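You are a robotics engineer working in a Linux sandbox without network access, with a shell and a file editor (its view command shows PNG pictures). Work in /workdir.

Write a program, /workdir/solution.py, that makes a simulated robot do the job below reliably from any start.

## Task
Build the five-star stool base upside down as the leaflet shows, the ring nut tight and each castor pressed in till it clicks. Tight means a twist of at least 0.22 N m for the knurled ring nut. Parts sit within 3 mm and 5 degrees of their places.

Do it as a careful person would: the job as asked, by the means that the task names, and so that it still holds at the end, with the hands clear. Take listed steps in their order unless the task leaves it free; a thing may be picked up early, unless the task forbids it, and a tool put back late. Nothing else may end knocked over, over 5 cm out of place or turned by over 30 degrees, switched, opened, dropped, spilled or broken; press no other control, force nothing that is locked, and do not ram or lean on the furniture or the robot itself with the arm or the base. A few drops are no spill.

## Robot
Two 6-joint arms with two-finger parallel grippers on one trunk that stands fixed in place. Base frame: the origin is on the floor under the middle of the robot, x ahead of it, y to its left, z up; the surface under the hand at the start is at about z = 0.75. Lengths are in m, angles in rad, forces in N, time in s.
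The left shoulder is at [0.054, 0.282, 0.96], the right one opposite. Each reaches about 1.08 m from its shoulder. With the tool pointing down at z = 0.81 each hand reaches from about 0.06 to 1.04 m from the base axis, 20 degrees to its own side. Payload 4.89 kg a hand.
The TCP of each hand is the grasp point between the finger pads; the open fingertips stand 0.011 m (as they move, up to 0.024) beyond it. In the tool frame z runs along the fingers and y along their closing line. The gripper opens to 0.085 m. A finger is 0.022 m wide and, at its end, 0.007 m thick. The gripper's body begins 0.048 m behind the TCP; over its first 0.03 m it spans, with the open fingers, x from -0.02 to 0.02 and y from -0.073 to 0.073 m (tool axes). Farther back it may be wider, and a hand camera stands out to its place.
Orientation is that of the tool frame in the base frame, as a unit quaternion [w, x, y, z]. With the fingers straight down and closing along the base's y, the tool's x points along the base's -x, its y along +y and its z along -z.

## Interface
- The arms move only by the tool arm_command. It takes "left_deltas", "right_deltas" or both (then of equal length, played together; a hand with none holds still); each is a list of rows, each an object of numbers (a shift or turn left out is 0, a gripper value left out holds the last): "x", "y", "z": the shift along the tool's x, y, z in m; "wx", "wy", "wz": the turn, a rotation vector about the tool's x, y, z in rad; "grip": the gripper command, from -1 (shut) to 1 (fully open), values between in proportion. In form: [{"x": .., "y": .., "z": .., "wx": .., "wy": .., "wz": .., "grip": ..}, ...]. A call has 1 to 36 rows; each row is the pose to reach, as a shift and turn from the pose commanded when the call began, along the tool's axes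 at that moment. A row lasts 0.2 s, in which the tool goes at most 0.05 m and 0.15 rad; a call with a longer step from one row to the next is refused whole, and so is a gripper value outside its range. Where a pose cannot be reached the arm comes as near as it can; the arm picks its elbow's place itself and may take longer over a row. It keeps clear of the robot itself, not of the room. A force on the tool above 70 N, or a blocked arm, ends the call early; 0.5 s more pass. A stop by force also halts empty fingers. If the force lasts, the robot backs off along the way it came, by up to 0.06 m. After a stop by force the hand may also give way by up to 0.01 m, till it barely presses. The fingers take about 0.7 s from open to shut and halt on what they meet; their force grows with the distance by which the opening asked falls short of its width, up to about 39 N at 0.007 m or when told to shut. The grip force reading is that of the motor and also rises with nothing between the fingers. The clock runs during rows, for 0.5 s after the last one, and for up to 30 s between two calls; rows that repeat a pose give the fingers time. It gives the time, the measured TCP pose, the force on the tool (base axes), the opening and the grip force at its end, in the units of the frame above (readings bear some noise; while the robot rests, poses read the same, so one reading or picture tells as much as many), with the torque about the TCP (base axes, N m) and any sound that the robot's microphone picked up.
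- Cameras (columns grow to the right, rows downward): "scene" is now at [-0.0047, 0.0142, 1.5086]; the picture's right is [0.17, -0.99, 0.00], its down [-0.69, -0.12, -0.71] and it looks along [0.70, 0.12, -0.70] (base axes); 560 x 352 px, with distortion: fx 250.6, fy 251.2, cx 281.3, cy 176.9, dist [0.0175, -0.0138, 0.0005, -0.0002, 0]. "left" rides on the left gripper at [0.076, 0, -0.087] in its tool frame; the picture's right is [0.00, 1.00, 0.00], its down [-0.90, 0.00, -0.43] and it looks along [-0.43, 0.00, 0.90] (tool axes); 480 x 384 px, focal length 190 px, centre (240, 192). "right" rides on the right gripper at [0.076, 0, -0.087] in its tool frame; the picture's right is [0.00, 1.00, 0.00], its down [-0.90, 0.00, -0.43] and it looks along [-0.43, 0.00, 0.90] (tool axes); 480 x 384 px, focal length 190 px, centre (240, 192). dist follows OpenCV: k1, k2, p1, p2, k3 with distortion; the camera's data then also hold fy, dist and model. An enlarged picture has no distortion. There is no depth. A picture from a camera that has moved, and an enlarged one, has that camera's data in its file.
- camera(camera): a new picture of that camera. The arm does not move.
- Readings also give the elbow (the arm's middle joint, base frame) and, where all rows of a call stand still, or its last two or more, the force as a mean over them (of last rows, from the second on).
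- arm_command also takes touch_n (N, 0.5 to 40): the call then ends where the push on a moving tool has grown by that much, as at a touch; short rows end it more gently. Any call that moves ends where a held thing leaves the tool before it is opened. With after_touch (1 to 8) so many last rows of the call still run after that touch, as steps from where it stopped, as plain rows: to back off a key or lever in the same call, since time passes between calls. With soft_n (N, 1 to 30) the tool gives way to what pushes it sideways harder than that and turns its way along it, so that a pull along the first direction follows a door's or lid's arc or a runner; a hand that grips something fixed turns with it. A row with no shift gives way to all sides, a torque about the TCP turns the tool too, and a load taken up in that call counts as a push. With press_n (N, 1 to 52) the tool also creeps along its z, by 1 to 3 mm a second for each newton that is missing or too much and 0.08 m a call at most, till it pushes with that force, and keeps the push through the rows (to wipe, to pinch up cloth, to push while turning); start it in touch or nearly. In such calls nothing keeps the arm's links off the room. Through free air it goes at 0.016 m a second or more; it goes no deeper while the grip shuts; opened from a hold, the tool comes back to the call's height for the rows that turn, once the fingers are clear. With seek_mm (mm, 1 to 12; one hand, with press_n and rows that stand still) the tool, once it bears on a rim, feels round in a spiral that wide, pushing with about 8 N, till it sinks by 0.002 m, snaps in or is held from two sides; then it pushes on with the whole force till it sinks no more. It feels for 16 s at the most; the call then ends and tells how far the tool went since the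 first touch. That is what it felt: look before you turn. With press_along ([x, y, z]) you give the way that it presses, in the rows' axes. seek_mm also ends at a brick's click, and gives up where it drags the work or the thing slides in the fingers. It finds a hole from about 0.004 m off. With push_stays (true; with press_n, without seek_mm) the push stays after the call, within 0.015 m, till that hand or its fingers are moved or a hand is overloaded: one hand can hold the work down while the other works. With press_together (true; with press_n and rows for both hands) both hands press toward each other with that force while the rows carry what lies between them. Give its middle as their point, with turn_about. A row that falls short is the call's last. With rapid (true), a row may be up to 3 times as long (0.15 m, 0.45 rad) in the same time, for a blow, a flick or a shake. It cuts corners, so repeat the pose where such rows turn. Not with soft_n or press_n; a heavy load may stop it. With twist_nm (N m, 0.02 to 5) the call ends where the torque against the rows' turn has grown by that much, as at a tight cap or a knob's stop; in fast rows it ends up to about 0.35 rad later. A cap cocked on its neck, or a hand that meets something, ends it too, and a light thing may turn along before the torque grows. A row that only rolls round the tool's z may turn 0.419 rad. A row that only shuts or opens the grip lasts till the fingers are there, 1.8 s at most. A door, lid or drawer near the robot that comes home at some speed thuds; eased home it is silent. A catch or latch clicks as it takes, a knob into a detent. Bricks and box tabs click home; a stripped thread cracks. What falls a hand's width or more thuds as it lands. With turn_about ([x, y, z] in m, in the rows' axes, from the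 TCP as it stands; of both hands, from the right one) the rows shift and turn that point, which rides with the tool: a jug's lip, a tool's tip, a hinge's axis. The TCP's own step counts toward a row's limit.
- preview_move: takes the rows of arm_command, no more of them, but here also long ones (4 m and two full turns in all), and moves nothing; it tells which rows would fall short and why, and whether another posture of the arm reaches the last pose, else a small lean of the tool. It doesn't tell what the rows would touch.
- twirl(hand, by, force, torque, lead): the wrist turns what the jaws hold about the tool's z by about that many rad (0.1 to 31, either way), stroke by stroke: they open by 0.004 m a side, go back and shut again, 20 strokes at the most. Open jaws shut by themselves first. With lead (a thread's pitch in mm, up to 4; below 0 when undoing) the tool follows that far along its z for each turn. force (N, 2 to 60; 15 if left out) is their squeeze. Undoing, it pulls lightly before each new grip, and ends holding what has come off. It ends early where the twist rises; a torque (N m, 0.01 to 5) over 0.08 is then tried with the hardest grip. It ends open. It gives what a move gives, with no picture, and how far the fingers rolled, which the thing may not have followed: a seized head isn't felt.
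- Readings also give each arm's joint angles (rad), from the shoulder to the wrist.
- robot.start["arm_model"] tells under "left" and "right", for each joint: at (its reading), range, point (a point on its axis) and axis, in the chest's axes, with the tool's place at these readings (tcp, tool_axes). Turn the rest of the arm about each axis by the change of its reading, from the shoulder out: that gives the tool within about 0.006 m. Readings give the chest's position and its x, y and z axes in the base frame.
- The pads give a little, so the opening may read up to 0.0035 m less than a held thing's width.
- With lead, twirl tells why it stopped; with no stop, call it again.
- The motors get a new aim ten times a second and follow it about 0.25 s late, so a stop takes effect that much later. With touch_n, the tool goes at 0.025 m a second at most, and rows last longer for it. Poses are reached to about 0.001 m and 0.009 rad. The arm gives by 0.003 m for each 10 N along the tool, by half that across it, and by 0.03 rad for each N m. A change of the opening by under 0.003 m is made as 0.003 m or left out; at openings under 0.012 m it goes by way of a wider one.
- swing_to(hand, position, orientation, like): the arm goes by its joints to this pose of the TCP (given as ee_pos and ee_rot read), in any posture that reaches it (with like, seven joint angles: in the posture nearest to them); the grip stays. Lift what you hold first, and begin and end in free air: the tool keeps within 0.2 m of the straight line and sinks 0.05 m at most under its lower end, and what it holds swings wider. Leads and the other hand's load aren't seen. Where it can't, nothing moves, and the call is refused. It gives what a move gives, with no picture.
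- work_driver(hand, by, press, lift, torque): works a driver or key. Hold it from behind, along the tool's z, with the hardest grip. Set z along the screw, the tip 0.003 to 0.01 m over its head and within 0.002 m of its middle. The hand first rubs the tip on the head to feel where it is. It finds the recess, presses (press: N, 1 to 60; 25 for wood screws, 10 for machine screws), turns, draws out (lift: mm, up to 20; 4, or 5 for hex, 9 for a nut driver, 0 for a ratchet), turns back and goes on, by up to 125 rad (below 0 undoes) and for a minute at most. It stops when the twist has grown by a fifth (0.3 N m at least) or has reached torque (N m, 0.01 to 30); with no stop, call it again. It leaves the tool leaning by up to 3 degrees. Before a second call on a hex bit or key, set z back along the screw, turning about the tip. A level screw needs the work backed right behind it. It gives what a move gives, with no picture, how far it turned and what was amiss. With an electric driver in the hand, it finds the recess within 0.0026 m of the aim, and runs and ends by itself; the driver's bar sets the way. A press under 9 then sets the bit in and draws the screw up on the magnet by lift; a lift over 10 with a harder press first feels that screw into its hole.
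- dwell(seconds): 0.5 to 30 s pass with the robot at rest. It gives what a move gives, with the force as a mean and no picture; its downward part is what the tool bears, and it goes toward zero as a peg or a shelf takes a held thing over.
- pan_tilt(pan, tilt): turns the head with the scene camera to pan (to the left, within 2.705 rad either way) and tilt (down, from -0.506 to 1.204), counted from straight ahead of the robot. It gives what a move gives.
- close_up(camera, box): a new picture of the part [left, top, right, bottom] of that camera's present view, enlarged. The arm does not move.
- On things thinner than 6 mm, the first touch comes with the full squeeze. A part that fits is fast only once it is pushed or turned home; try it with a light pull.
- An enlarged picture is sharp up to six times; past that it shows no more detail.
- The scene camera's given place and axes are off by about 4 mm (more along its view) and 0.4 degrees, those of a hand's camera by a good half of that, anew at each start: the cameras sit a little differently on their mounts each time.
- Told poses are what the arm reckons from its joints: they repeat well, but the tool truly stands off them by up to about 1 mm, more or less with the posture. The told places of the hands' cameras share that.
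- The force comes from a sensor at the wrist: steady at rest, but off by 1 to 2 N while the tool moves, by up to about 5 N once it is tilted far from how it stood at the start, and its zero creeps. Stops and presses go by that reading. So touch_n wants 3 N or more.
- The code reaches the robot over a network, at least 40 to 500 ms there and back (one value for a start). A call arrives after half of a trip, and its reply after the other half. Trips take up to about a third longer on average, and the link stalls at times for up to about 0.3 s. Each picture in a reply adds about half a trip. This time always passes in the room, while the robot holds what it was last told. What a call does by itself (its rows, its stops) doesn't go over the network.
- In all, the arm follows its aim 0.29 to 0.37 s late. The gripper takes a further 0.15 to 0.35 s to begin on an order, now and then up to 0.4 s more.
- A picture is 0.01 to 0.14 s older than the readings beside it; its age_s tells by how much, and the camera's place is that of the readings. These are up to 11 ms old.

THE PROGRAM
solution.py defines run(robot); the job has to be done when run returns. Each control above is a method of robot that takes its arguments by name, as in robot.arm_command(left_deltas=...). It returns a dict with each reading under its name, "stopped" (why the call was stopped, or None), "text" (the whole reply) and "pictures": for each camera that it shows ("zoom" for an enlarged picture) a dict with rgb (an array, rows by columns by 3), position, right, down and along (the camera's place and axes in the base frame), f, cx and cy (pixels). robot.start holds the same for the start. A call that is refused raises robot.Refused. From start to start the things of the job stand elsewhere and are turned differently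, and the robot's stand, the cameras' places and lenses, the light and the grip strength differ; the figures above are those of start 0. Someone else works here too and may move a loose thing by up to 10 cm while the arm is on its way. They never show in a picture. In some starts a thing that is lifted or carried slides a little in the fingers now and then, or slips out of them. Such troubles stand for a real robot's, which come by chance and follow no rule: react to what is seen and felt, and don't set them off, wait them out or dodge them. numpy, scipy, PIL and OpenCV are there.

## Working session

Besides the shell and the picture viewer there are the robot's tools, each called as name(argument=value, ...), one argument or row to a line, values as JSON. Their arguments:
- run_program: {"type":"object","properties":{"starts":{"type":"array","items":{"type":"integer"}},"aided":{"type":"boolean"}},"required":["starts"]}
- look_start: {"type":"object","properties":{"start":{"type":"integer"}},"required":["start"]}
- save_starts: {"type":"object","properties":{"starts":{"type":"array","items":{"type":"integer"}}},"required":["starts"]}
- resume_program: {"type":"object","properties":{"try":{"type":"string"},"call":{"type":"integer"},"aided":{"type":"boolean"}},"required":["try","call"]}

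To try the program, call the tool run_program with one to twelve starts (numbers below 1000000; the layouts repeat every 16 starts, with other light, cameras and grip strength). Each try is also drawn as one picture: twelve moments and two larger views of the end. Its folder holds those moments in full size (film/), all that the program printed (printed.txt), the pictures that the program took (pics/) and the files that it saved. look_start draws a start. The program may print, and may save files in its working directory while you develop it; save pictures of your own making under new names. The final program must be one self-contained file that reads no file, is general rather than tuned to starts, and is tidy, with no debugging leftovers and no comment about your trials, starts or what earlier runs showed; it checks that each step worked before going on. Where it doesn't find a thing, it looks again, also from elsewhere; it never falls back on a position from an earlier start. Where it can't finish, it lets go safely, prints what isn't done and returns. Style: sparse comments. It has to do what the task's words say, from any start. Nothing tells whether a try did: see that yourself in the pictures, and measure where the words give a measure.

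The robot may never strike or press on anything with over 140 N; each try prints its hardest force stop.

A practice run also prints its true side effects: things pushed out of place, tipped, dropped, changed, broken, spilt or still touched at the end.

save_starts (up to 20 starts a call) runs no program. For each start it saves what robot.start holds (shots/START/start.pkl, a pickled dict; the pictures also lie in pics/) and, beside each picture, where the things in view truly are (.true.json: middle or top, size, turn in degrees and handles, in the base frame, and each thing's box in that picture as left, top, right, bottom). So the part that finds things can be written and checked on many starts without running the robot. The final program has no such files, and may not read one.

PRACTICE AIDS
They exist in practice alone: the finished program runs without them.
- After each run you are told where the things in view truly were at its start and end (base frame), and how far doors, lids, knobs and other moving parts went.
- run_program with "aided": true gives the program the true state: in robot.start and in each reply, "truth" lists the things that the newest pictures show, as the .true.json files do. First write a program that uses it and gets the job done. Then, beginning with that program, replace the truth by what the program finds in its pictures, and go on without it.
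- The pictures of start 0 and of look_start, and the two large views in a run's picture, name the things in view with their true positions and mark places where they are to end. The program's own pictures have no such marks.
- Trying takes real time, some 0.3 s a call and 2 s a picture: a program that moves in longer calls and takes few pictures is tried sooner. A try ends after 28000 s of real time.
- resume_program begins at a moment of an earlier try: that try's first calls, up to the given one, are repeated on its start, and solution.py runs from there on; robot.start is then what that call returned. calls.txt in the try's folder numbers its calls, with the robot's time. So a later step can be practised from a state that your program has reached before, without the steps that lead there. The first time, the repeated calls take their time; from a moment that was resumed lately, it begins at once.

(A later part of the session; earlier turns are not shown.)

```bash
cd /workdir && ls && wc -l src/*.py && cat src/70_job.py
```

```text
build.py
cands.py
dev
final_040.py
held.py
pics
runs
shots
solution.py
src
src_019
src_bak_035
start0
stats.py
tools_truth.py
why.sh
   94 src/10_geom.py
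  283 src/20_shapes.py
  342 src/30_vision.py
  214 src/40_bench.py
  150 src/50_arm.py
  293 src/60_plan.py
  497 src/70_job.py
 1873 total
# ---------------------------------------------------------------- the job

LEAD = 3.0 / (2 * np.pi)
TIGHT = 0.4
VIEWPOINTS = [(555, 470, -150), (555, 500, -120), (720, 320, -180), (540, 420, -200), (700, 540, -70), (580, 540, -80)]


def lifted(pose, height):
    """The tool drawn off upward, in the plane of its pads."""
    return shift(unit(Z - pose[2, 1] * pose[:3, 1]) * height) @ pose


def screw(hand, angle, swing, **options):
    steps = np.linspace(0, angle, int(angle / swing) + 2)[1:]
    return hand.move(*[hand.pose @ shift(Z * a * LEAD) @ turn(Z * a) for a in steps], swing=0.4, **options)


def trailing(castor, tools):
    """These tool poses, once they have swivelled the castor to trail away from the hub."""
    outward, trail = castor.seat.parent.seat.parent.pose[:3, 0], castor.pose[:3, 0]
    return about(castor.pose[:3, 3], Z * np.arctan2(np.cross(trail, outward)[2], trail @ outward)) @ tools


def seems_seated(thing, seat):
    error = inv(seat.parent.pose @ seat.place) @ thing.pose
    return (norm(error[:2, 3]) < 7 and error[2, 3] < 7 and tilt_of(error) < 12 * DEG
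            and (thing.shape is not LEG or error[0, 0] > 0.99))


def require(condition, trouble):
    if not condition:
        raise Setback(trouble)
    return condition


def require_seated(thing, condition):
    if not condition:
        thing.seat, thing.home = None, False
        raise Setback(f'a {thing.shape.name} is not in its seat')


class Job:
    def __init__(self, robot):
        self.robot = robot
        self.hands = self.left, self.right = Hand(robot, 'left', 1), Hand(robot, 'right', -1)
        self.bench = Bench()
        self.planner = Planner(self.bench, self.hands)
        self.doubts = 1
        self.viewpoints = cycle(VIEWPOINTS)

    # moving

    def travel(self, hand, goal, gap=None):
        """Goes to the goal, as low as what lies on the way allows."""
        path = hand.route(goal)
        for height in np.arange(path[:, 2, 3].min(), 1100, 8):
            path[:, 2, 3] = np.maximum(path[:, 2, 3], height)
            room = self.planner.clearance(hand, path, max(gap or 0, hand.gap), [hand.load]).min()
            if hand.load:
                room = min(room, self.bench.room(apply(path @ hand.hold, hand.load.shape.hull), [hand.load]).min())
            if room > (16 if hand.load else 30):
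                break
        require(hand.move(path[0], *path[::3], path[-1], goal, gap=gap), 'the way was not clear')

    def park(self, hand, parked=True):
        """Takes the hand out to its side or back in, passing before the bench."""
        if hand.parked != parked:
            self.travel(hand, shift(400, 50 + 220 * hand.side, 1150) @ DOWN)
            if parked:
                self.travel(hand, shift(410, 50 + 670 * hand.side, 1150) @ DOWN)
            hand.parked = parked

    def use(self, hand):
        self.park(self.right if hand is self.left else self.left)
        self.park(hand, False)

    def release(self, hand, opening):
        hand.load = None
        hand.grip(opening)
        hand.move(lifted(hand.pose, 45), pace=25)

    # looking

    def view_from(self, hand, place, target=None, tilt=-10):
        tool = shift(place) @ tilted(tilt) @ shift(-hand.camera[:3, 3])
        self.travel(hand, tool if target is None else self.planner.eased(hand, tool, target), OPEN)

    def overview(self):
        """Wide and enlarged pictures of the whole bench, each time from other viewpoints."""
        wide, tiles = [], []
        x, *across = next(self.viewpoints)
        for hand, y, middle in sorted(zip(self.hands, across, (490, -130)), key=lambda entry: entry[0].parked):
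            self.park(hand, False)
            self.view_from(hand, (x, y, 1446 - 0.3 * x), tilt=x / 16 - 45)
            wide.append(hand.look())
            hand.cast = wide[-1].cast()
            tiles += [hand.look(np.array([(ahead, middle + side + half, TABLE + 20) for half in (-215, 215)]))
                      for ahead in (625, 900) for side in (-160, 160)]
        return wide, tiles

    def survey(self, counts):
        """Looks over the whole bench, forgets the parts that have gone, and finds so many of each."""
        bench, (wide, tiles) = self.bench, self.overview()
        for shape in LEG_BOARD, CASTOR_BOARD:
            require(bench.find(shape, 1, wide), f'the {shape.name} was not found')
        bench.find(LEAFLET, 1, wide)
        for thing in bench.loose(*KIT):
            if fit(thing.shape, thing.pose, best_views(tiles + wide, thing.shape, thing.pose), LEVEL).score < 0.7:
                bench.things.remove(thing)
        for effort, shape in product(range(3), sorted(counts, key=lambda shape: -shape.radius)):
            if effort < 2 or self.doubts > 1 and shape is self.planner.due and not bench.loose(shape):
                bench.find(shape, counts[shape], tiles + wide, effort)

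    def check_star(self):
        """Finds again what is built so far."""
        self.use(self.left)
        centre = self.bench.seated(HUB)[0].middle
        self.view_from(self.left, (centre[0] - 70, centre[1], 1200))
        view = self.left.look(centre + disc(300, 100))
        require(self.bench.follow_star(view), 'the base was not found')
        for leg in self.bench.seated(LEG):
            self.measure(leg, view, FLAT)

    def measure(self, thing, view, spread=FREE, doubt=2.5):
        match = self.bench.match(thing, view, spread)
        expected = thing.home and norm(apply(match.pose, thing.shape.middle) - thing.middle) < doubt
        found = match.score > (0.42 if expected else 0.62)
        if found:
            self.bench.displace(thing, match.pose)
        return found

    def inspect(self, hand, thing, spread=FREE):
        return self.measure(thing, hand.look(around(thing.middle, thing.shape.radius + 12)), spread)

    def search_near(self, thing):
        """Looks round the place where the thing was, and gives what it finds of that kind."""
        hand = min(self.hands, key=lambda hand: norm(thing.middle - hand.base) + 150 * hand.parked)
        shape, count = thing.shape, len(self.bench.all(thing.shape))
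        self.use(hand)
        self.view_from(hand, thing.middle + (-110, 0, 330), thing.middle)
        self.bench.things.remove(thing)
        views = [hand.look(thing.middle + disc(130 + shape.radius, 20))]
        require(any(self.bench.find(shape, count, views, effort) for effort in range(3)),
                f'a {shape.name} is not where it was')
        return self.bench.things[-1]

    def calibrate(self, hand, shape):
        """Finds how the camera sits on its mount, from views of one part from several sides."""
        things = require(self.bench.loose(shape), f'a {shape.name} was not found')
        thing = min(things, key=lambda it: norm(it.middle - hand.base) + 300 * len(self.bench.failures(it)))
        views, poses = [], []
        self.use(hand)
        self.bench.mishaps.append(shift(thing.middle))
        for yaw, tilt in (100, 10), (0, 20), (-100, 10), (0, -15):
            tool = shift(thing.middle) @ turn(Z * yaw * DEG) @ tilted(tilt) @ shift(-FOCUS)
            self.travel(hand, self.planner.eased(hand, tool, thing.middle), OPEN)
            views.append(hand.look(around(thing.middle, thing.shape.radius + 10)))
            require(self.measure(thing, views[-1]), f'a {thing.shape.name} is not where it was')
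            poses.append(thing.pose)
        match = fit_mount(shape, poses, views)
        log('mount', hand.name, hand.mount[:3, 3], rotvec(hand.mount) / DEG, match.score, match.pose[:3, 3])  # DEV
        if match.score < 0.8:
            hand.mount = np.eye(4)
            raise Setback('the views do not agree')
        hand.calibrated = True
        self.bench.mishaps.pop()

    # handling

    def approach(self, things):
        """Brings a hand over one of the things, and gives the plan that a close look bears out."""
        plan = require(self.planner.plan(things) or self.planner.plan([self.search_near(things[0])]),
                       f'no way to take a {things[0].shape.name}')
        for attempt in range(5):
            hand, thing = plan.hand, plan.thing
            self.use(hand)
            self.bench.mishaps.append(thing.pose @ plan.grip.pose)
            self.travel(hand, lifted(thing.pose @ plan.grip.pose, 55), plan.opening)
            if seen := self.inspect(hand, thing) and self.bench.vacant(thing):
                self.bench.mishaps.pop()
            else:
                thing = self.search_near(thing)
            plan = require(self.planner.plan([thing]), f'no way to take a {thing.shape.name}')
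            change = inv(hand.pose) @ lifted(thing.pose @ plan.grip.pose, 55)
            if seen and (plan.hand, plan.thing) == (hand, thing) and (norm(rotvec(change)) < 0.4 or attempt > 1):
                return plan
        raise Setback(f'a {things[0].shape.name} keeps moving')

    def grasp(self, hand, thing, tool, width, opening):
        if norm(rotvec(inv(hand.pose) @ tool)) > 0.4:
            self.travel(hand, lifted(tool, 50), opening)
        hand.move(lifted(tool, 48), gap=opening)
        require(hand.move(tool, touch_n=8) and hand.at(tool), f'the fingers did not get round a {thing.shape.name}')
        hand.grip(0)
        log('  grip', hand.gap, width, hand.force)  # DEV
        require(abs(hand.gap - width) < 4.5, f'the fingers missed a {thing.shape.name}')

    def carry(self, things):
        plan = self.approach(things)
        hand, thing, grip = plan.hand, plan.thing, plan.grip
        log('carry', thing.shape.name, hand.name, 'cost', plan.cost, thing.middle, 'to', 'seat' if plan.seat else 'spot', plan.goal[:3, 3], 'tilts', 180 - tilt_of(thing.pose @ grip.pose) / DEG, 180 - tilt_of(plan.goal @ grip.pose) / DEG)  # DEV
        self.bench.mishaps.append(thing.pose @ grip.pose)
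        self.grasp(hand, thing, thing.pose @ grip.pose, grip.width, plan.opening)
        hand.load, hand.hold, hand.source = thing, inv(grip.pose), thing.pose
        require(hand.move(shift(Z * 24) @ hand.pose, pace=13), f'a {thing.shape.name} is stuck')
        if plan.seat:
            self.insert(plan)
        else:
            self.set_down(hand, plan.goal)
            if thing.shape is HUB:
                thing.seat, thing.home = Seat(None, plan.goal), True
            elif thing.shape is LEG:
                self.search_near(thing)
        self.bench.mishaps.pop()

    def set_down(self, hand, pose):
        """Lays the held part down, making up for how it has turned in the fingers as far as the arm can."""
        thing, shape = hand.load, hand.load.shape
        self.travel(hand, shift(Z * 20) @ pose @ inv(hand.hold))
        self.inspect(hand, thing)
        hand.hold = inv(hand.pose) @ thing.pose
        for share in 0, 0.5, 1:
            goal = about(apply(pose, shape.middle), share * rotvec(thing.pose @ inv(pose))) @ pose
            tool = shift(Z * (shape.bottom(pose) - shape.bottom(goal))) @ goal @ inv(hand.hold)
            if np.isfinite(self.planner.effort(hand, tool[None], hand.gap, [thing])[0]):
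                break
        log('  lay', share, rotvec(thing.pose @ inv(pose)) / DEG)  # DEV
        hand.move(shift(Z * 8) @ tool)
        hand.move(shift(Z * -1.5) @ tool, touch_n=4)
        self.release(hand, hand.gap + 14)
        thing.pose = pose

    def line_up(self, hand, seat):
        """Sets the held part just over its seat, with both in one picture. Gives the pose that it is to reach.
        After the first look the part may hide its seat, so only small corrections of that are believed."""
        thing, parent = hand.load, seat.parent
        spread = STEADY if parent.shape is SLEEVE else FLAT
        for look in range(4):
            mouth = apply(parent.pose @ seat.place, Z * 20)
            view = hand.look(np.vstack([around(thing.middle, thing.shape.radius + 6),
                                        around(mouth, 30 if thing.shape in (SLEEVE, CASTOR) else 65)]))
            require(self.measure(thing, view), f'a {thing.shape.name} shifted in the fingers')
            hand.hold = inv(hand.pose) @ thing.pose
            if look == 0:
                require(self.measure(parent, view, spread), f'the {parent.shape.name} is not where it was')
            else:
                pose, score, _ = self.bench.match(parent, view, spread)
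                if score > 0.55 and norm(apply(pose @ seat.place, Z * 20) - mouth) < 1.5:
                    self.bench.displace(parent, pose)
            goal = parent.pose @ seat.place
            if thing.shape is not LEG:
                goal = shift(goal[:3, 3]) @ turn(bend(thing.pose[:3, 2], Z)) @ attitude_of(thing.pose)
            over = shift(Z * (thing.shape.stroke + 4)) @ goal
            close = apart(thing.shape, thing.pose, over) < 3
            log('  off', thing.pose[:3, 3] - goal[:3, 3], rotvec(inv(goal) @ thing.pose) / DEG)  # DEV
            require(hand.align(over @ inv(hand.hold)), f'a {thing.shape.name} could not be lined up')
            if close:
                break
        return goal

    @staticmethod
    def lower(hand, goal):
        """Lets the held part down gently. Tells whether it went in as far as the fingers can take it."""
        thing, weight = hand.load, hand.force[2]
        hand.move(shift(Z * (-6 if thing.shape is NUT else -10)) @ hand.pose, pace=3.5)
        log('  enter', thing.pose[:3, 3] - goal[:3, 3], hand.force, weight)  # DEV
        if hand.force[2] - weight > 4:
            return False
        for touch in 6, 7, 9:
            hand.move(shift(Z * (goal[2, 3] - thing.pose[2, 3] - 2)) @ hand.pose, touch_n=touch)
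            log('  down', thing.pose[:3, 3] - goal[:3, 3], hand.force)  # DEV
            if thing.pose[2, 3] - goal[2, 3] < thing.shape.proud:
                return True
        return False

    def insert(self, plan):
        hand, thing, shape, goal = plan.hand, plan.thing, plan.thing.shape, plan.goal
        above = shift(Z * (shape.stroke + 16))
        self.travel(hand, above @ goal @ inv(hand.hold))
        for nudge in 0, 0, 1.8, -1.8:
            goal = self.line_up(hand, plan.seat)
            if nudge:
                hand.move(shift(unit((goal - hand.pose @ hand.camera)[:2, 3]) * nudge, 0) @ hand.pose)
            if self.lower(hand, goal):
                break
            hand.move(above @ goal @ inv(hand.hold), pace=10)
        else:
            raise Setback(f'a {shape.name} would not go in')
        thing.seat, thing.home = plan.seat, shape is CASTOR and hand.clicked
        if (plan.grip is PRESS_GRIP and not thing.home
                and self.planner.strain(hand, trailing(thing, hand.pose[None])) < 9):
            return self.press(hand, thing)
        self.release(hand, plan.grip.width + 10)
        if shape not in (NUT, CASTOR):
            self.confirm(hand, thing, goal)

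    def confirm(self, hand, thing, goal):
        """Checks by sight that the part sits fully down in its seat."""
        thing.pose = goal
        view = hand.look(around(thing.middle, thing.shape.radius + 12))
        seated, free = (self.bench.match(thing, view, spread) for spread in (FLAT, FREE))
        rise = apply(free.pose, thing.shape.middle)[2] - thing.middle[2]
        thing.home = (seated.score > max(0.55, free.score - 0.15) and apart(thing.shape, seated.pose, goal) < 5
                      and (free.score < seated.score + 0.04 or rise < 2.5))
        thing.pose = seated.pose if thing.home else free.pose
        require_seated(thing, thing.home)

    def recheck(self, thing):
        """Takes a close look at a part that seems to sit in its seat."""
        hand, goal = self.left, thing.seat.parent.pose @ thing.seat.place
        tool = shift(apply(goal, thing.shape.middle) + Z * 70) @ turn(Z * len(self.bench.failures(thing))) @ DOWN
        self.use(hand)
        self.travel(hand, tool, OPEN)
        self.confirm(hand, thing, goal)

    def grip_nut(self, nut):
        """Takes the nut with the wrist wound back. Gives how far it will surely turn, and the idle twist reading."""
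        hand, plate, grip = self.left, nut.seat.parent, GRIPS[NUT][0]

        def start():
            tool = shift(nut.pose[:3, 3]) @ grip.pose
            return tool @ turn(Z * (hand.posture(tool[None]).roll[0] - 2.8))

        self.travel(hand, lifted(start(), 20), 72)
        view = hand.look(around(plate.middle + Z * 8, 56))
        require(self.measure(plate, view, FLAT), 'the base is not where it was')
        require_seated(nut, self.measure(nut, view))
        require(hand.align(start()), 'the fingers did not get round the nut')
        idle = hand.torque[2]
        hand.grip(0)
        log('  nut', (nut.pose[2, 3] - plate.pose[2, 3] - 16.5) / LEAD, hand.gap, hand.force, hand.torque)  # DEV
        require(abs(hand.gap - grip.width) < 4.5, 'the fingers missed the nut')
        return (nut.pose[2, 3] - plate.pose[2, 3] - 16.5) / LEAD, idle

    def run_down(self, nut):
        """Turns the nut stroke by stroke, slowly near the end, till it bears on the plate."""
        hand = self.left
        self.use(hand)
        for _ in range(8):
            free, _ = self.grip_nut(nut)
            quick, height = np.clip(free, 0.1, 5.2), hand.pose[2, 3]
            easy = screw(hand, quick, 0.14, twist_nm=0.25) and screw(hand, 5.3 - quick, 0.06, twist_nm=0.25)
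            nut.pose = shift(Z * (hand.pose[2, 3] - height)) @ nut.pose
            self.release(hand, 72)
            if free < 0.5 or not easy:
                return require(free < 7, 'the nut binds')
        raise Setback('the nut does not run down')

    def brace(self):
        """Sets the right hand's fingers loosely round a leg, so that the base can't turn along with the nut."""
        hand = self.right
        leg, grip, opening = require(self.planner.fork(hand), 'no way to hold the base')
        self.park(hand, False)
        self.travel(hand, lifted(leg.pose @ grip.pose, 55), opening)
        view = hand.look(around(leg.middle, LEG.radius + 12))
        pose, score, _ = self.bench.match(leg, view, LEVEL)
        if score > 0.5:
            hand.lower_sight(np.clip(pose[2, 3] - TABLE, -5, 5))
        require(self.measure(leg, view, FLAT, doubt=5), 'the base is not where it was')
        tool = leg.pose @ grip.pose
        hand.move(lifted(tool, 30))
        require(hand.move(tool, touch_n=8) and hand.at(tool), 'the fingers did not get round a leg')
        hand.grip(grip.width)
        log('  fork', hand.gap, hand.force, tool[:3, 3])  # DEV

    def tighten(self, nut):
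        """Runs the nut down, and turns it on in small steps till the twist stays high."""
        hand, twists = self.left, [0, 0]
        self.run_down(nut)
        self.check_star()
        self.brace()
        _, idle = self.grip_nut(nut)
        screw(hand, 2.0, 0.02, twist_nm=0.15)
        log('  snug', hand.force, hand.torque[2] - idle, hand.posture(hand.pose[None]).roll * 100)  # DEV
        while not nut.home and len(twists) < 30 and twists[-1] < 3 * TIGHT:
            screw(hand, 0.012, 0.02)
            twists.append(hand.torque[2] - idle)
            log('  twist', hand.force, twists[-1], hand.posture(hand.pose[None]).roll * 100, hand.pose[:3, 3])  # DEV
            nut.home = min(twists[-3:]) > TIGHT
        self.let_go()
        require(nut.home, 'the nut is not tight')
        self.check_star()

    def regrip(self, castor):
        """Takes a castor that stands loose in its sleeve from straight above, and presses it."""
        hand, sleeve = self.left, castor.seat.parent
        self.use(hand)
        castor.pose = (shift(apply(sleeve.pose, Z * 6)) @ turn(bend(castor.pose[:3, 2], Z)) @ attitude_of(castor.pose))
        grips = np.array(spins(180)) @ PRESS_GRIP.pose
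        tools = castor.pose @ grips
        first, last = (np.abs(hand.posture(poses).roll) > 2.85 for poses in (tools, trailing(castor, tools)))
        grip = grips[np.argmin(4 * first + 2 * last + (0, 1))]
        self.travel(hand, lifted(castor.pose @ grip, 55), 70)
        expected = castor.pose
        require_seated(castor, self.inspect(hand, castor, LEVEL) and norm(castor.pose[:3, 3] - expected[:3, 3]) < 10)
        self.grasp(hand, castor, castor.pose @ grip, PRESS_GRIP.width, 70)
        hand.load, hand.hold = castor, inv(grip)
        self.press(hand, castor)

    def press(self, hand, castor):
        """Swivels the held castor to trail outward, if need be in two grips, and presses it till it clicks."""
        tool = trailing(castor, hand.pose)
        roll = hand.posture(tool[None]).roll[0]
        beyond = roll - np.clip(roll, -2.95, 2.95)
        hand.move(*hand.route(tool @ turn(Z * beyond))[3::3], twist_nm=0.3)
        log('  swivelled', castor.pose[:3, 3] - castor.seat.parent.pose[:3, 3], hand.force, hand.torque, 'beyond', beyond / DEG, 'short', rotvec(inv(hand.pose) @ tool)[2] / DEG, 'skew', hand.pose[:3, 1] @ castor.seat.parent.seat.parent.pose[:3, 0] / DEG)  # DEV
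        if abs(beyond) > 2 * DEG:
            return self.release(hand, 66)
        depth = castor.seat.parent.pose[2, 3] + castor.seat.place[2, 3]
        for force in 12, 20, 26, 32, 38, 44, 50:
            hand.move(*[hand.pose] * 6, press_n=force)
            log('  press', force, castor.pose[:3, 3] - castor.seat.parent.pose[:3, 3], hand.force)  # DEV
            castor.home = hand.clicked
            if castor.home or castor.pose[2, 3] < depth - 9:
                break
        self.release(hand, 66)
        castor.pose[2, 3] = depth
        require(castor.home, 'a castor did not click')

    # the order of work

    def let_go(self):
        """Lays down whatever a hand holds, and draws the hands off."""
        for hand in self.hands:
            if hand.load and hand.gap > 5 and not hand.load.seat:
                self.set_down(hand, hand.source)
            elif hand.load or hand.pose[2, 3] < 950:
                self.release(hand, hand.gap + 12)

    def take_stock(self):
        self.let_go()
        if not self.left.calibrated:
            self.survey({HUB: 1, CASTOR: 3})
            self.calibrate(self.right, CASTOR)
            self.calibrate(self.left, HUB)
            self.bench.things.clear()
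        if self.bench.seated(HUB):
            self.check_star()
        self.survey(KIT)
        self.doubts = 0

    def advance(self, shape):
        """Takes the next step toward having all parts of that shape home."""
        bench, planner = self.bench, self.planner
        planner.due = shape
        if self.doubts:
            self.take_stock()
        for thing, seat in product(bench.loose(shape), bench.open_seats(shape)):
            if seems_seated(thing, seat) and len(bench.failures(thing)) < 2:
                thing.seat = seat
                bench.mishaps.append(shift(thing.middle))
        for thing in bench.seated(shape):
            if not thing.home:
                return {NUT: self.tighten, CASTOR: self.regrip}.get(shape, self.recheck)(thing)
        things = require(bench.loose(shape), f'a {shape.name} was not found')
        if shape is HUB:
            planner.choose_site()
        self.carry(shape in (HUB, LEG) and planner.in_the_way() or things)

    def lacking(self, shape):
        return KIT[shape] - sum(thing.home for thing in self.bench.seated(shape))

    def build(self):
        for shape in KIT:
            setbacks = []
            for _ in range(50):
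                lacking = self.lacking(shape)
                if not lacking or self.doubts > 7:
                    break
                try:
                    self.advance(shape)
                    checkpoint(self)  # DEV
                except (Setback, self.robot.Refused) as trouble:
                    print(f'Trying again: {trouble}.')
                    log('SETBACK', trouble)  # DEV
                    setbacks.append(lacking)
                    self.doubts = setbacks.count(lacking)
            if self.lacking(shape):
                break

    def finish(self):
        for _ in range(3):
            try:
                self.let_go()
                for hand in self.hands:
                    self.park(hand)
                return
            except (Setback, self.robot.Refused) as trouble:
                print(f'Trying again: {trouble}.')


def run(robot):
    job = Job(robot)
    job.build()
    job.finish()
    undone = [f'{job.lacking(shape)} x {shape.name}' for shape in KIT if job.lacking(shape)]
    print('Not fitted: ' + ', '.join(undone) if undone else 'The base is built.')
```

```bash
cd /workdir && cat src/40_bench.py src/50_arm.py
```

```text
# ---------------------------------------------------------------- what lies on the bench

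Seat = namedtuple('Seat', 'parent place')


class Thing:
    def __init__(self, shape, pose):
        self.shape, self.pose = shape, pose
        self.seat, self.home = None, False

    @property
    def middle(self):
        return apply(self.pose, self.shape.middle)

    @property
    def hull(self):
        return apply(self.pose, self.shape.hull)


class Bench:
    """The known things, and the search for those that are missing."""
    AREA = (480, 1160), (-600, 950)

    def __init__(self):
        self.things, self.mishaps = [], []

    def all(self, *shapes):
        return [thing for thing in self.things if thing.shape in shapes]

    def loose(self, *shapes):
        return [thing for thing in self.all(*shapes) if thing.seat is None]

    def seated(self, *shapes):
        return [thing for thing in self.all(*shapes) if thing.seat]

    def open_seats(self, shape):
        holder, places = SEATS[shape]
        return [Seat(parent, place) for parent in self.seated(holder) for place in places
                if not any(other.seat.parent is parent and other.seat.place is place for other in self.seated(shape))]

    def failures(self, thing):
        """The tool poses at which work on a thing at this place has failed."""
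        return [tool for tool in self.mishaps if norm(tool[:3, 3] - thing.middle) < 22 + 0.2 * thing.shape.radius]

    def insets(self, points):
        """How far the points are within the bench's front, right, back and left edges."""
        x, y, _ = np.moveaxis(points - self.all(CASTOR_BOARD)[0].middle, -1, 0)
        return x + 224, y + 393, 420 - x, 1000 - y

    def bare(self, view, known):
        """Where the view shows the bench's top, and none of the known things."""
        rows, columns = np.indices(view.rgb.shape[:2])
        inset = joined(*self.insets(view.ground(np.column_stack([columns.ravel(), rows.ravel()]), TABLE)))
        return (inset.reshape(rows.shape) > 14) & ~np.any([view.silhouette(thing.hull) for thing in known], axis=0)

    def floor(self, points):
        probes = points * (1, 1, 0) + Z * TABLE
        raised = [board.shape.distance(board.pose, probes) < 0 for board in self.all(LEG_BOARD, CASTOR_BOARD)]
        return TABLE + BOARD * np.any(raised, axis=0) + 0 * points[..., 2]

    def room(self, points, skip=(), radii=0.0):
        """The distance from each point to the nearest thing, reckoned up to 40 mm."""
        room = np.minimum(points[..., 2] - TABLE, 40 + radii)
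        for thing in self.things:
            if thing not in skip:
                offsets = points - thing.middle
                near = np.einsum('...i,...i', offsets, offsets) < (1.2 * thing.shape.radius + 40 + radii) ** 2
                if near.any():
                    room[near] = np.minimum(room[near], thing.shape.distance(thing.pose, points[near]))
        return room - radii

    def cells(self, shape, views, effort):
        """Patches of the bench where the colours allow the part, each with its best view."""
        grid = np.meshgrid(*(np.arange(*span, shape.grain) for span in self.AREA), 0.0)
        places = np.stack(grid, axis=-1).reshape(-1, 3)
        if shape is LEAFLET:
            places = places[self.insets(places)[0] > 420]
        places[:, 2] = self.floor(places) - shape.bottom(shape.rests[0] @ shift(-shape.middle))
        known = self.all(LEAFLET, *KIT) if effort < 2 else self.all(LEAFLET)
        choice = np.argmax([view.merit(places, shape) for view in views], axis=0)
        for k, view in enumerate(views):
            mine = places[(choice == k) & (view.inset(places) > 8)]
            if len(mine):
                bare = shape not in KIT or self.bare(view, known)
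                mine = mine[(view.share(shape, mine, bare) > shape.cover * (0.7 if effort else 1))
                            & (view.share(shape, mine, bare, 5 * shape.radius) < 0.7)]
                mine = mine[~view.screened(mine)] if shape in KIT else mine
            for other in self.all(LEAFLET if shape in KIT else LEG_BOARD):
                mine = mine[other.shape.distance(other.pose, mine) > 1.6 * shape.grain]
            labels = (mine[:, :2] // (16 * shape.grain)) @ (1000, 1)
            for label in np.unique(labels):
                yield view, mine[labels == label]

    def searches(self, shape, views, effort):
        """Views, each with (attitude, places) guesses. More effort takes in tumbled and half hidden parts."""
        rests = shape.tumbles if effort else shape.rests
        heights = [-shape.bottom(rest @ shift(-shape.middle)) + (0, 4, 25)[effort] for rest in rests]
        for view, places in self.cells(shape, views, effort):
            pixels, floor = view.project(places), self.floor(places)[:, None]
            levels = [view.ground(pixels, floor + height) for height in heights]
            yield view, [(yaw @ rest, raised) for rest, raised in zip(rests, levels) for yaw in shape.yaws]
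        for berth in self.berths(shape) if shape in KIT else ():
            poses = [berth @ yaw for yaw in shape.yaws] if shape is CASTOR else [berth]
            yield best_views(views, shape, berth)[0], [(attitude_of(pose), apply(pose, shape.middle) + disc(6, 2))
                                                       for pose in poses]

    def berths(self, shape):
        """The poses in which a seat or a holder can keep the part."""
        holders = [board.pose @ shift(x, y, 12) for board in self.all(CASTOR_BOARD) for x, y, *_ in HOLDERS]
        return [seat.parent.pose @ seat.place for seat in self.open_seats(shape)] + holders * (shape is CASTOR)

    def rested(self, shape, pose, eye):
        """The pose slid along the line of sight to where the part bears on something."""
        steps = np.arange(-70, 50)[:, None] * unit(apply(pose, shape.middle) - eye)
        free = self.room(apply(pose, shape.hull) + steps[:, None]).min(axis=1) > -1
        return shift(min(steps[:-1][free[:-1] & ~free[1:]], key=norm, default=0 * Z)) @ pose

    def grounded(self, shape, pose, eye):
        """The pose slid along the line of sight down to the bench or board, if it seems to hover just over it."""
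        points, ray = apply(pose, shape.edges[:, :3]), apply(pose, shape.middle) - eye
        height = (points[:, 2] - self.floor(points)).min()
        return shift(ray * height / -ray[2]) @ pose if 0 < height < 7 else pose

    def find(self, shape, count, views, effort=0):
        """Adds parts of that shape from the views until there are so many."""
        missing = count - len(self.all(shape))
        if missing < 1:
            return True
        rough = [match for view, guesses in self.searches(shape, views, effort)
                 for match in distinct(shape, propose(shape, view, guesses, 0.5 * shape.grain), 2)]
        reaches = shape.grain * np.array([1.3, 1, 0.8, 0.6, 0.5, 0.4, 0.3, 0.2])
        fine = []
        for pose, *_ in sorted(rough, key=lambda match: -match.score)[:12 + 8 * missing]:
            seen = best_views(views, shape, pose)
            pose = self.rested(shape, pose, seen[0].eye) if effort else pose
            pose, score, _ = fit(shape, pose, seen, NEAR if shape in KIT else FLAT, reaches)
            thing = Thing(shape, pose)
            if (score > (0.35 if shape in KIT else 0.55)
                    and seen[0].share(shape, thing.middle[None]) > 0.6 * shape.cover):
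                fine.append((score - 0.05 * len(self.failures(thing)), thing, seen[0]))
        looks = missing + 5
        for score, thing, view in sorted(fine, key=lambda entry: -entry[0]):
            if looks and len(self.all(shape)) < count and self.vacant(thing):
                looks -= 1
                log('  cand', effort, shape.name, thing.middle.round(), round(tilt_of(thing.pose) / DEG), round(score, 2))  # DEV
                thing.pose, score, _ = self.refine(thing, view)
                if score > (0.6 if shape is SLEEVE or shape not in KIT else 0.7 - 0.04 * effort) and self.vacant(thing):
                    self.things.append(thing)
        return count - len(self.all(shape)) < missing and self.find(shape, count, views, effort)

    def refine(self, thing, view):
        """A closer match of a new find; that of a part is from an enlarged picture."""
        shape = thing.shape
        if shape not in KIT:
            return best_of(fit(shape, shift(step) @ thing.pose, [view], FLAT) for step in disc(9, 6))
        view = view.hand.look(around(thing.middle, shape.radius + 20))
        match = self.match(thing, view, NEAR)
        if shape is CASTOR and match.score < 0.7:
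            attitudes = [yaw @ tumble for tumble in shape.tumbles for yaw in shape.yaws]
            match = best_of([match, track(shape, [view], attitudes, thing.middle + disc(15, 2.4), NEAR, 8)])
        # A sleeve is so plain that print or a bevel can pass for one.
        mirage = shape is SLEEVE and match.weight < 45 and view.contrast(SLEEVE, match.pose) < 0.33
        return Match(match.pose) if mirage or match.weight < shape.radius else match

    def match(self, thing, view, spread):
        view.screens[1:] = [(other.shape, other.pose) for other in self.all(*KIT) if other is not thing]
        shape = thing.shape
        if thing is view.hand.load:
            match = pivoted(shape, thing.pose, view.hand.pose, [view])
        else:
            steps = disc(5 if spread is STEADY else 0, 1.6)
            match = best_of(fit(shape, shift(step) @ thing.pose, [view], spread) for step in steps)
            match = settle(shape, match, [view], spread)
            match = flattened(shape, match, [view]) if spread in (FREE, NEAR) else match
            if shape is SLEEVE and not thing.seat:
                match = match._replace(pose=self.grounded(shape, match.pose, view.eye))
        note(thing, view, match)  # DEV
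        return match

    def vacant(self, thing):
        """Whether the part keeps out of all others."""
        spacing = min(0.8 * thing.shape.radius, 24)
        return all(np.mean(other.shape.distance(other.pose, thing.hull) < -1) < 0.2
                   and (other.shape is not thing.shape or norm(other.middle - thing.middle) > spacing)
                   for other in self.all(*KIT) if other is not thing)

    def follow_star(self, view):
        """Moves what is built so far to where the view shows it."""
        star, core = self.seated(*KIT), self.seated(PLATE) or self.seated(HUB)
        shape, middle = core[0].shape, core[0].middle
        match = best_of(track(shape, [view], shape.yaws, middle + spot + disc(45, 3), FLAT, 2)
                        for spot in disc(125, 60))
        if match.score < 0.5:
            return False

        def fitness(angle):
            move = shift(apply(match.pose, shape.middle)[:2] - middle[:2], 0) @ about(middle, Z * angle)
            return sum(rank(part.shape, view, attitude_of(move @ part.pose), apply(move, [part.middle]), 3)[0]
                       for part in star), move

        move = max(map(fitness, np.arange(-36, 36) * DEG), key=lambda entry: entry[0])[1]
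        log('  star', match.score, apply(move, middle) - middle, rotvec(move)[2] / DEG)  # DEV
        for part in star:
            part.pose = move @ part.pose
        return True

    def displace(self, thing, pose):
        """Gives a thing a new pose; what sits in it goes along."""
        for other in self.seated(*KIT):
            if other.seat.parent is thing:
                self.displace(other, pose @ inv(thing.pose) @ other.pose)
        thing.pose = pose


# ---------------------------------------------------------------- arms

DOWN = np.diag([-1.0, 1, -1, 1])
OPEN = 85.2
FOCUS = np.array([15, 0, 125.0])
Posture = namedtuple('Posture', 'slack roll links')


class Setback(Exception):
    """A step did not work, and may be tried again."""


def fingertip(gap):
    """How far the fingertips stand beyond the TCP."""
    return np.sqrt(57.15 ** 2 - (gap / 2 - 5.9) ** 2) - 32.85


class Gripper(Shape):
    middle, radius = np.array([0, 0, -25.0]), 90.0
    BODY = [(0, 0, -120, 44), (0, 0, -175, 48), (-42, 0, -103, 24), (82, 0, -101, 23), (52, 0, -110, 18)]

    def __init__(self, gap):
        self.side, self.tip = gap / 2, fingertip(gap)
        finger = [(x, out, back, 0) for x in (-11, -4, 4, 11) for out, back in
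                  [(0, 0), (7, 0), (14, 7), (5, 12), (14, 18), (5, 26), (14, 32)]]
        finger += [(x, out, back, 7) for x in (-10, 10) for out, back in [(12, 48), (26, 57), (28, 80)]]
        balls = [(x, s * (self.side + out), self.tip - back, r) for x, out, back, r in finger for s in (-1, 1)]
        self.balls = np.array(balls + [(0, y, -70, 24) for y in (-25, 25)] + self.BODY)

    def solid(self, x, y, z):
        out, back = np.abs(y) - self.side, self.tip - z
        return joined(common(np.abs(x) - 11.5, slab(out, 0, 15), slab(back, 0, 50)),
                      common(np.abs(x) - 19, out - 36, 36 - back, self.side * (34 - back) / 60 - out),
                      common(np.abs(x) - 30, np.abs(y) - 45, z + 48))


class Hand:
    def __init__(self, robot, name, side):
        self.robot, self.name, self.side = robot, name, side
        self.base = np.array([60, 420 * side, 960])
        self.mount, self.cast = np.eye(4), None
        self.calibrated = self.parked = False
        self.load = self.hold = self.source = None
        self.read(robot.start)
        self.lens = robot.start['pictures'][name]
        self.camera = inv(self.pose) @ camera_pose(self.lens)

    def read(self, reply):
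        w, x, y, z = reply[self.name + '_ee_rot']
        self.pose = frame(*Rotation.from_quat([x, y, z, w]).as_matrix().T,
                          1000 * np.array(reply[self.name + '_ee_pos']))
        self.gap = 1000 * reply[self.name + '_finger_gap']
        self.force = np.array(reply[self.name + '_contact_force'])
        self.torque = np.array(reply[self.name + '_wrist_torque'])
        self.stopped = reply.get('stopped')
        self.clicked = any(sound in str(reply.get('heard')) for sound in ('snap', 'click'))
        if self.load:
            self.load.pose = self.pose @ self.hold

    def wrist(self, origins, axes):
        """The wrist's middle, the axis of the arm's pitch joints, and that of its fifth joint."""
        wrist = origins - 242 * axes - self.base
        bearing = (np.arctan2(wrist[:, 1], wrist[:, 0])
                   + self.side * np.arcsin(np.minimum(134 / norm(wrist[:, :2], axis=1), 1)))
        pitch = np.column_stack([-np.sin(bearing), np.cos(bearing), 0 * bearing])
        return wrist, pitch, unit(np.cross(axes, pitch))

    def posture(self, poses):
        """For a stack of poses: the reach to spare, the last joint's angle, and points of the links."""
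        x, z = poses[:, :3, 0], poses[:, :3, 2]
        wrist, pitch, fifth = self.wrist(poses[:, :3, 3], z)
        crook = wrist - 100 * fifth
        end = crook + 134 * self.side * pitch
        span = norm(end, axis=1, keepdims=True)
        elbow = end / 2 + np.cross(end / span, pitch) * np.sqrt(np.maximum(408.5 ** 2 - span ** 2 / 4, 0))
        links = [wrist, crook, (crook + end) / 2, end, (3 * end + elbow) / 4, (end + elbow) / 2]
        roll = np.arctan2((np.cross(z, fifth) * x).sum(axis=1), -(fifth * x).sum(axis=1))
        return Posture(817 - span[:, 0], roll, np.stack(links, axis=1) + self.base)

    def route(self, goal):
        """Close-set poses from here to the goal, within the last joint's range."""
        ends = np.array([self.pose, goal])
        rolls = self.posture(ends).roll
        way, swing = norm(goal[:3, 3] - self.pose[:3, 3]), norm(goal[:3, 2] - self.pose[:3, 2])
        rows = int(max(way / 44, np.hypot(1.25 * swing, np.ptp(rolls)) / 0.125)) + 1
        origins, z, roll = (np.linspace(a, b, 3 * rows + 1)
                            for a, b in (ends[:, :3, 3], ends[:, :3, 2], rolls[:, None]))
        z = unit(z)
        fifth = self.wrist(origins, z)[2]
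        x = np.cross(z, fifth) * np.sin(roll) - fifth * np.cos(roll)
        return np.array([frame(*columns) for columns in zip(x, np.cross(z, x), z, origins)])

    def move(self, *poses, gap=None, pace=48.0, swing=0.145, **options):
        """Goes through the poses, by at most pace and swing a row. Tells whether it got there unstopped."""
        path = [self.pose]
        for pose in poses:
            start = path[-1]
            way, spin = pose[:3, 3] - start[:3, 3], rotvec(inv(start) @ pose)
            count = int(max(norm(way) / pace, norm(spin) / swing)) + 1
            path += [shift(way * k / count) @ start @ turn(spin * k / count) for k in range(1, count + 1)]
        for first in range(0, len(path) - 1, 36):
            steps = inv(path[first]) @ path[first + 1:first + 37]
            rows = [dict(zip(('x', 'y', 'z', 'wx', 'wy', 'wz'), np.r_[step[:3, 3] / 1000, rotvec(step)].tolist()))
                    for step in steps]
            if gap is not None:
                rows[0]['grip'] = float(np.clip(2 * gap / OPEN - 1, -1, 1))
            self.read(self.robot.arm_command(**{self.name + '_deltas': rows}, **options))
            if self.load and 'left the tool' in str(self.stopped):
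                name, self.load = self.load.shape.name, None
                raise Setback(f'a {name} slipped out of the fingers')
            if self.stopped:
                return False
        return True

    def grip(self, gap):
        self.move(self.pose, gap=gap)

    def at(self, pose):
        return norm(pose[:3, 3] - self.pose[:3, 3]) < 3

    def align(self, pose):
        for _ in range(3):
            if not self.move(pose):
                return False
            if np.all(np.abs(pose[:3, 3] - self.pose[:3, 3]) < (0.6, 0.6, 1.5)):
                break
        return self.at(pose)

    def lower_sight(self, height):
        """Corrects the camera's mount along the line of sight, so that things show that much lower."""
        ray = apply(inv(self.camera), FOCUS)
        self.mount = shift(ray * -height / ((self.pose @ self.camera)[2, :3] @ ray)) @ self.mount

    def look(self, points=None):
        """A picture of the camera's whole field, or enlarged to these points."""
        if points is None:
            picture = self.robot.camera(camera=self.name)['pictures'][self.name]
        else:
            size = np.array(np.shape(self.lens['rgb'])[1::-1])
            local = apply(inv(self.pose @ self.camera @ self.mount), points)
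            pixels = np.clip(local[:, :2] / np.maximum(local[:, 2:], 1) * self.lens['f'] + size / 2, 0, size)
            half = size / 2 * max((np.ptp(pixels, axis=0) / size).max(), 0.17)
            centre = np.clip((pixels.min(axis=0) + pixels.max(axis=0)) / 2, half, size - half)
            box = np.clip([centre - half, centre + half], 0, size).ravel().tolist()
            picture = self.robot.close_up(camera=self.name, box=box)['pictures']['zoom']
        view = View(picture, self)
        view.screens = [(Gripper(self.gap), self.pose)]
        return view
```

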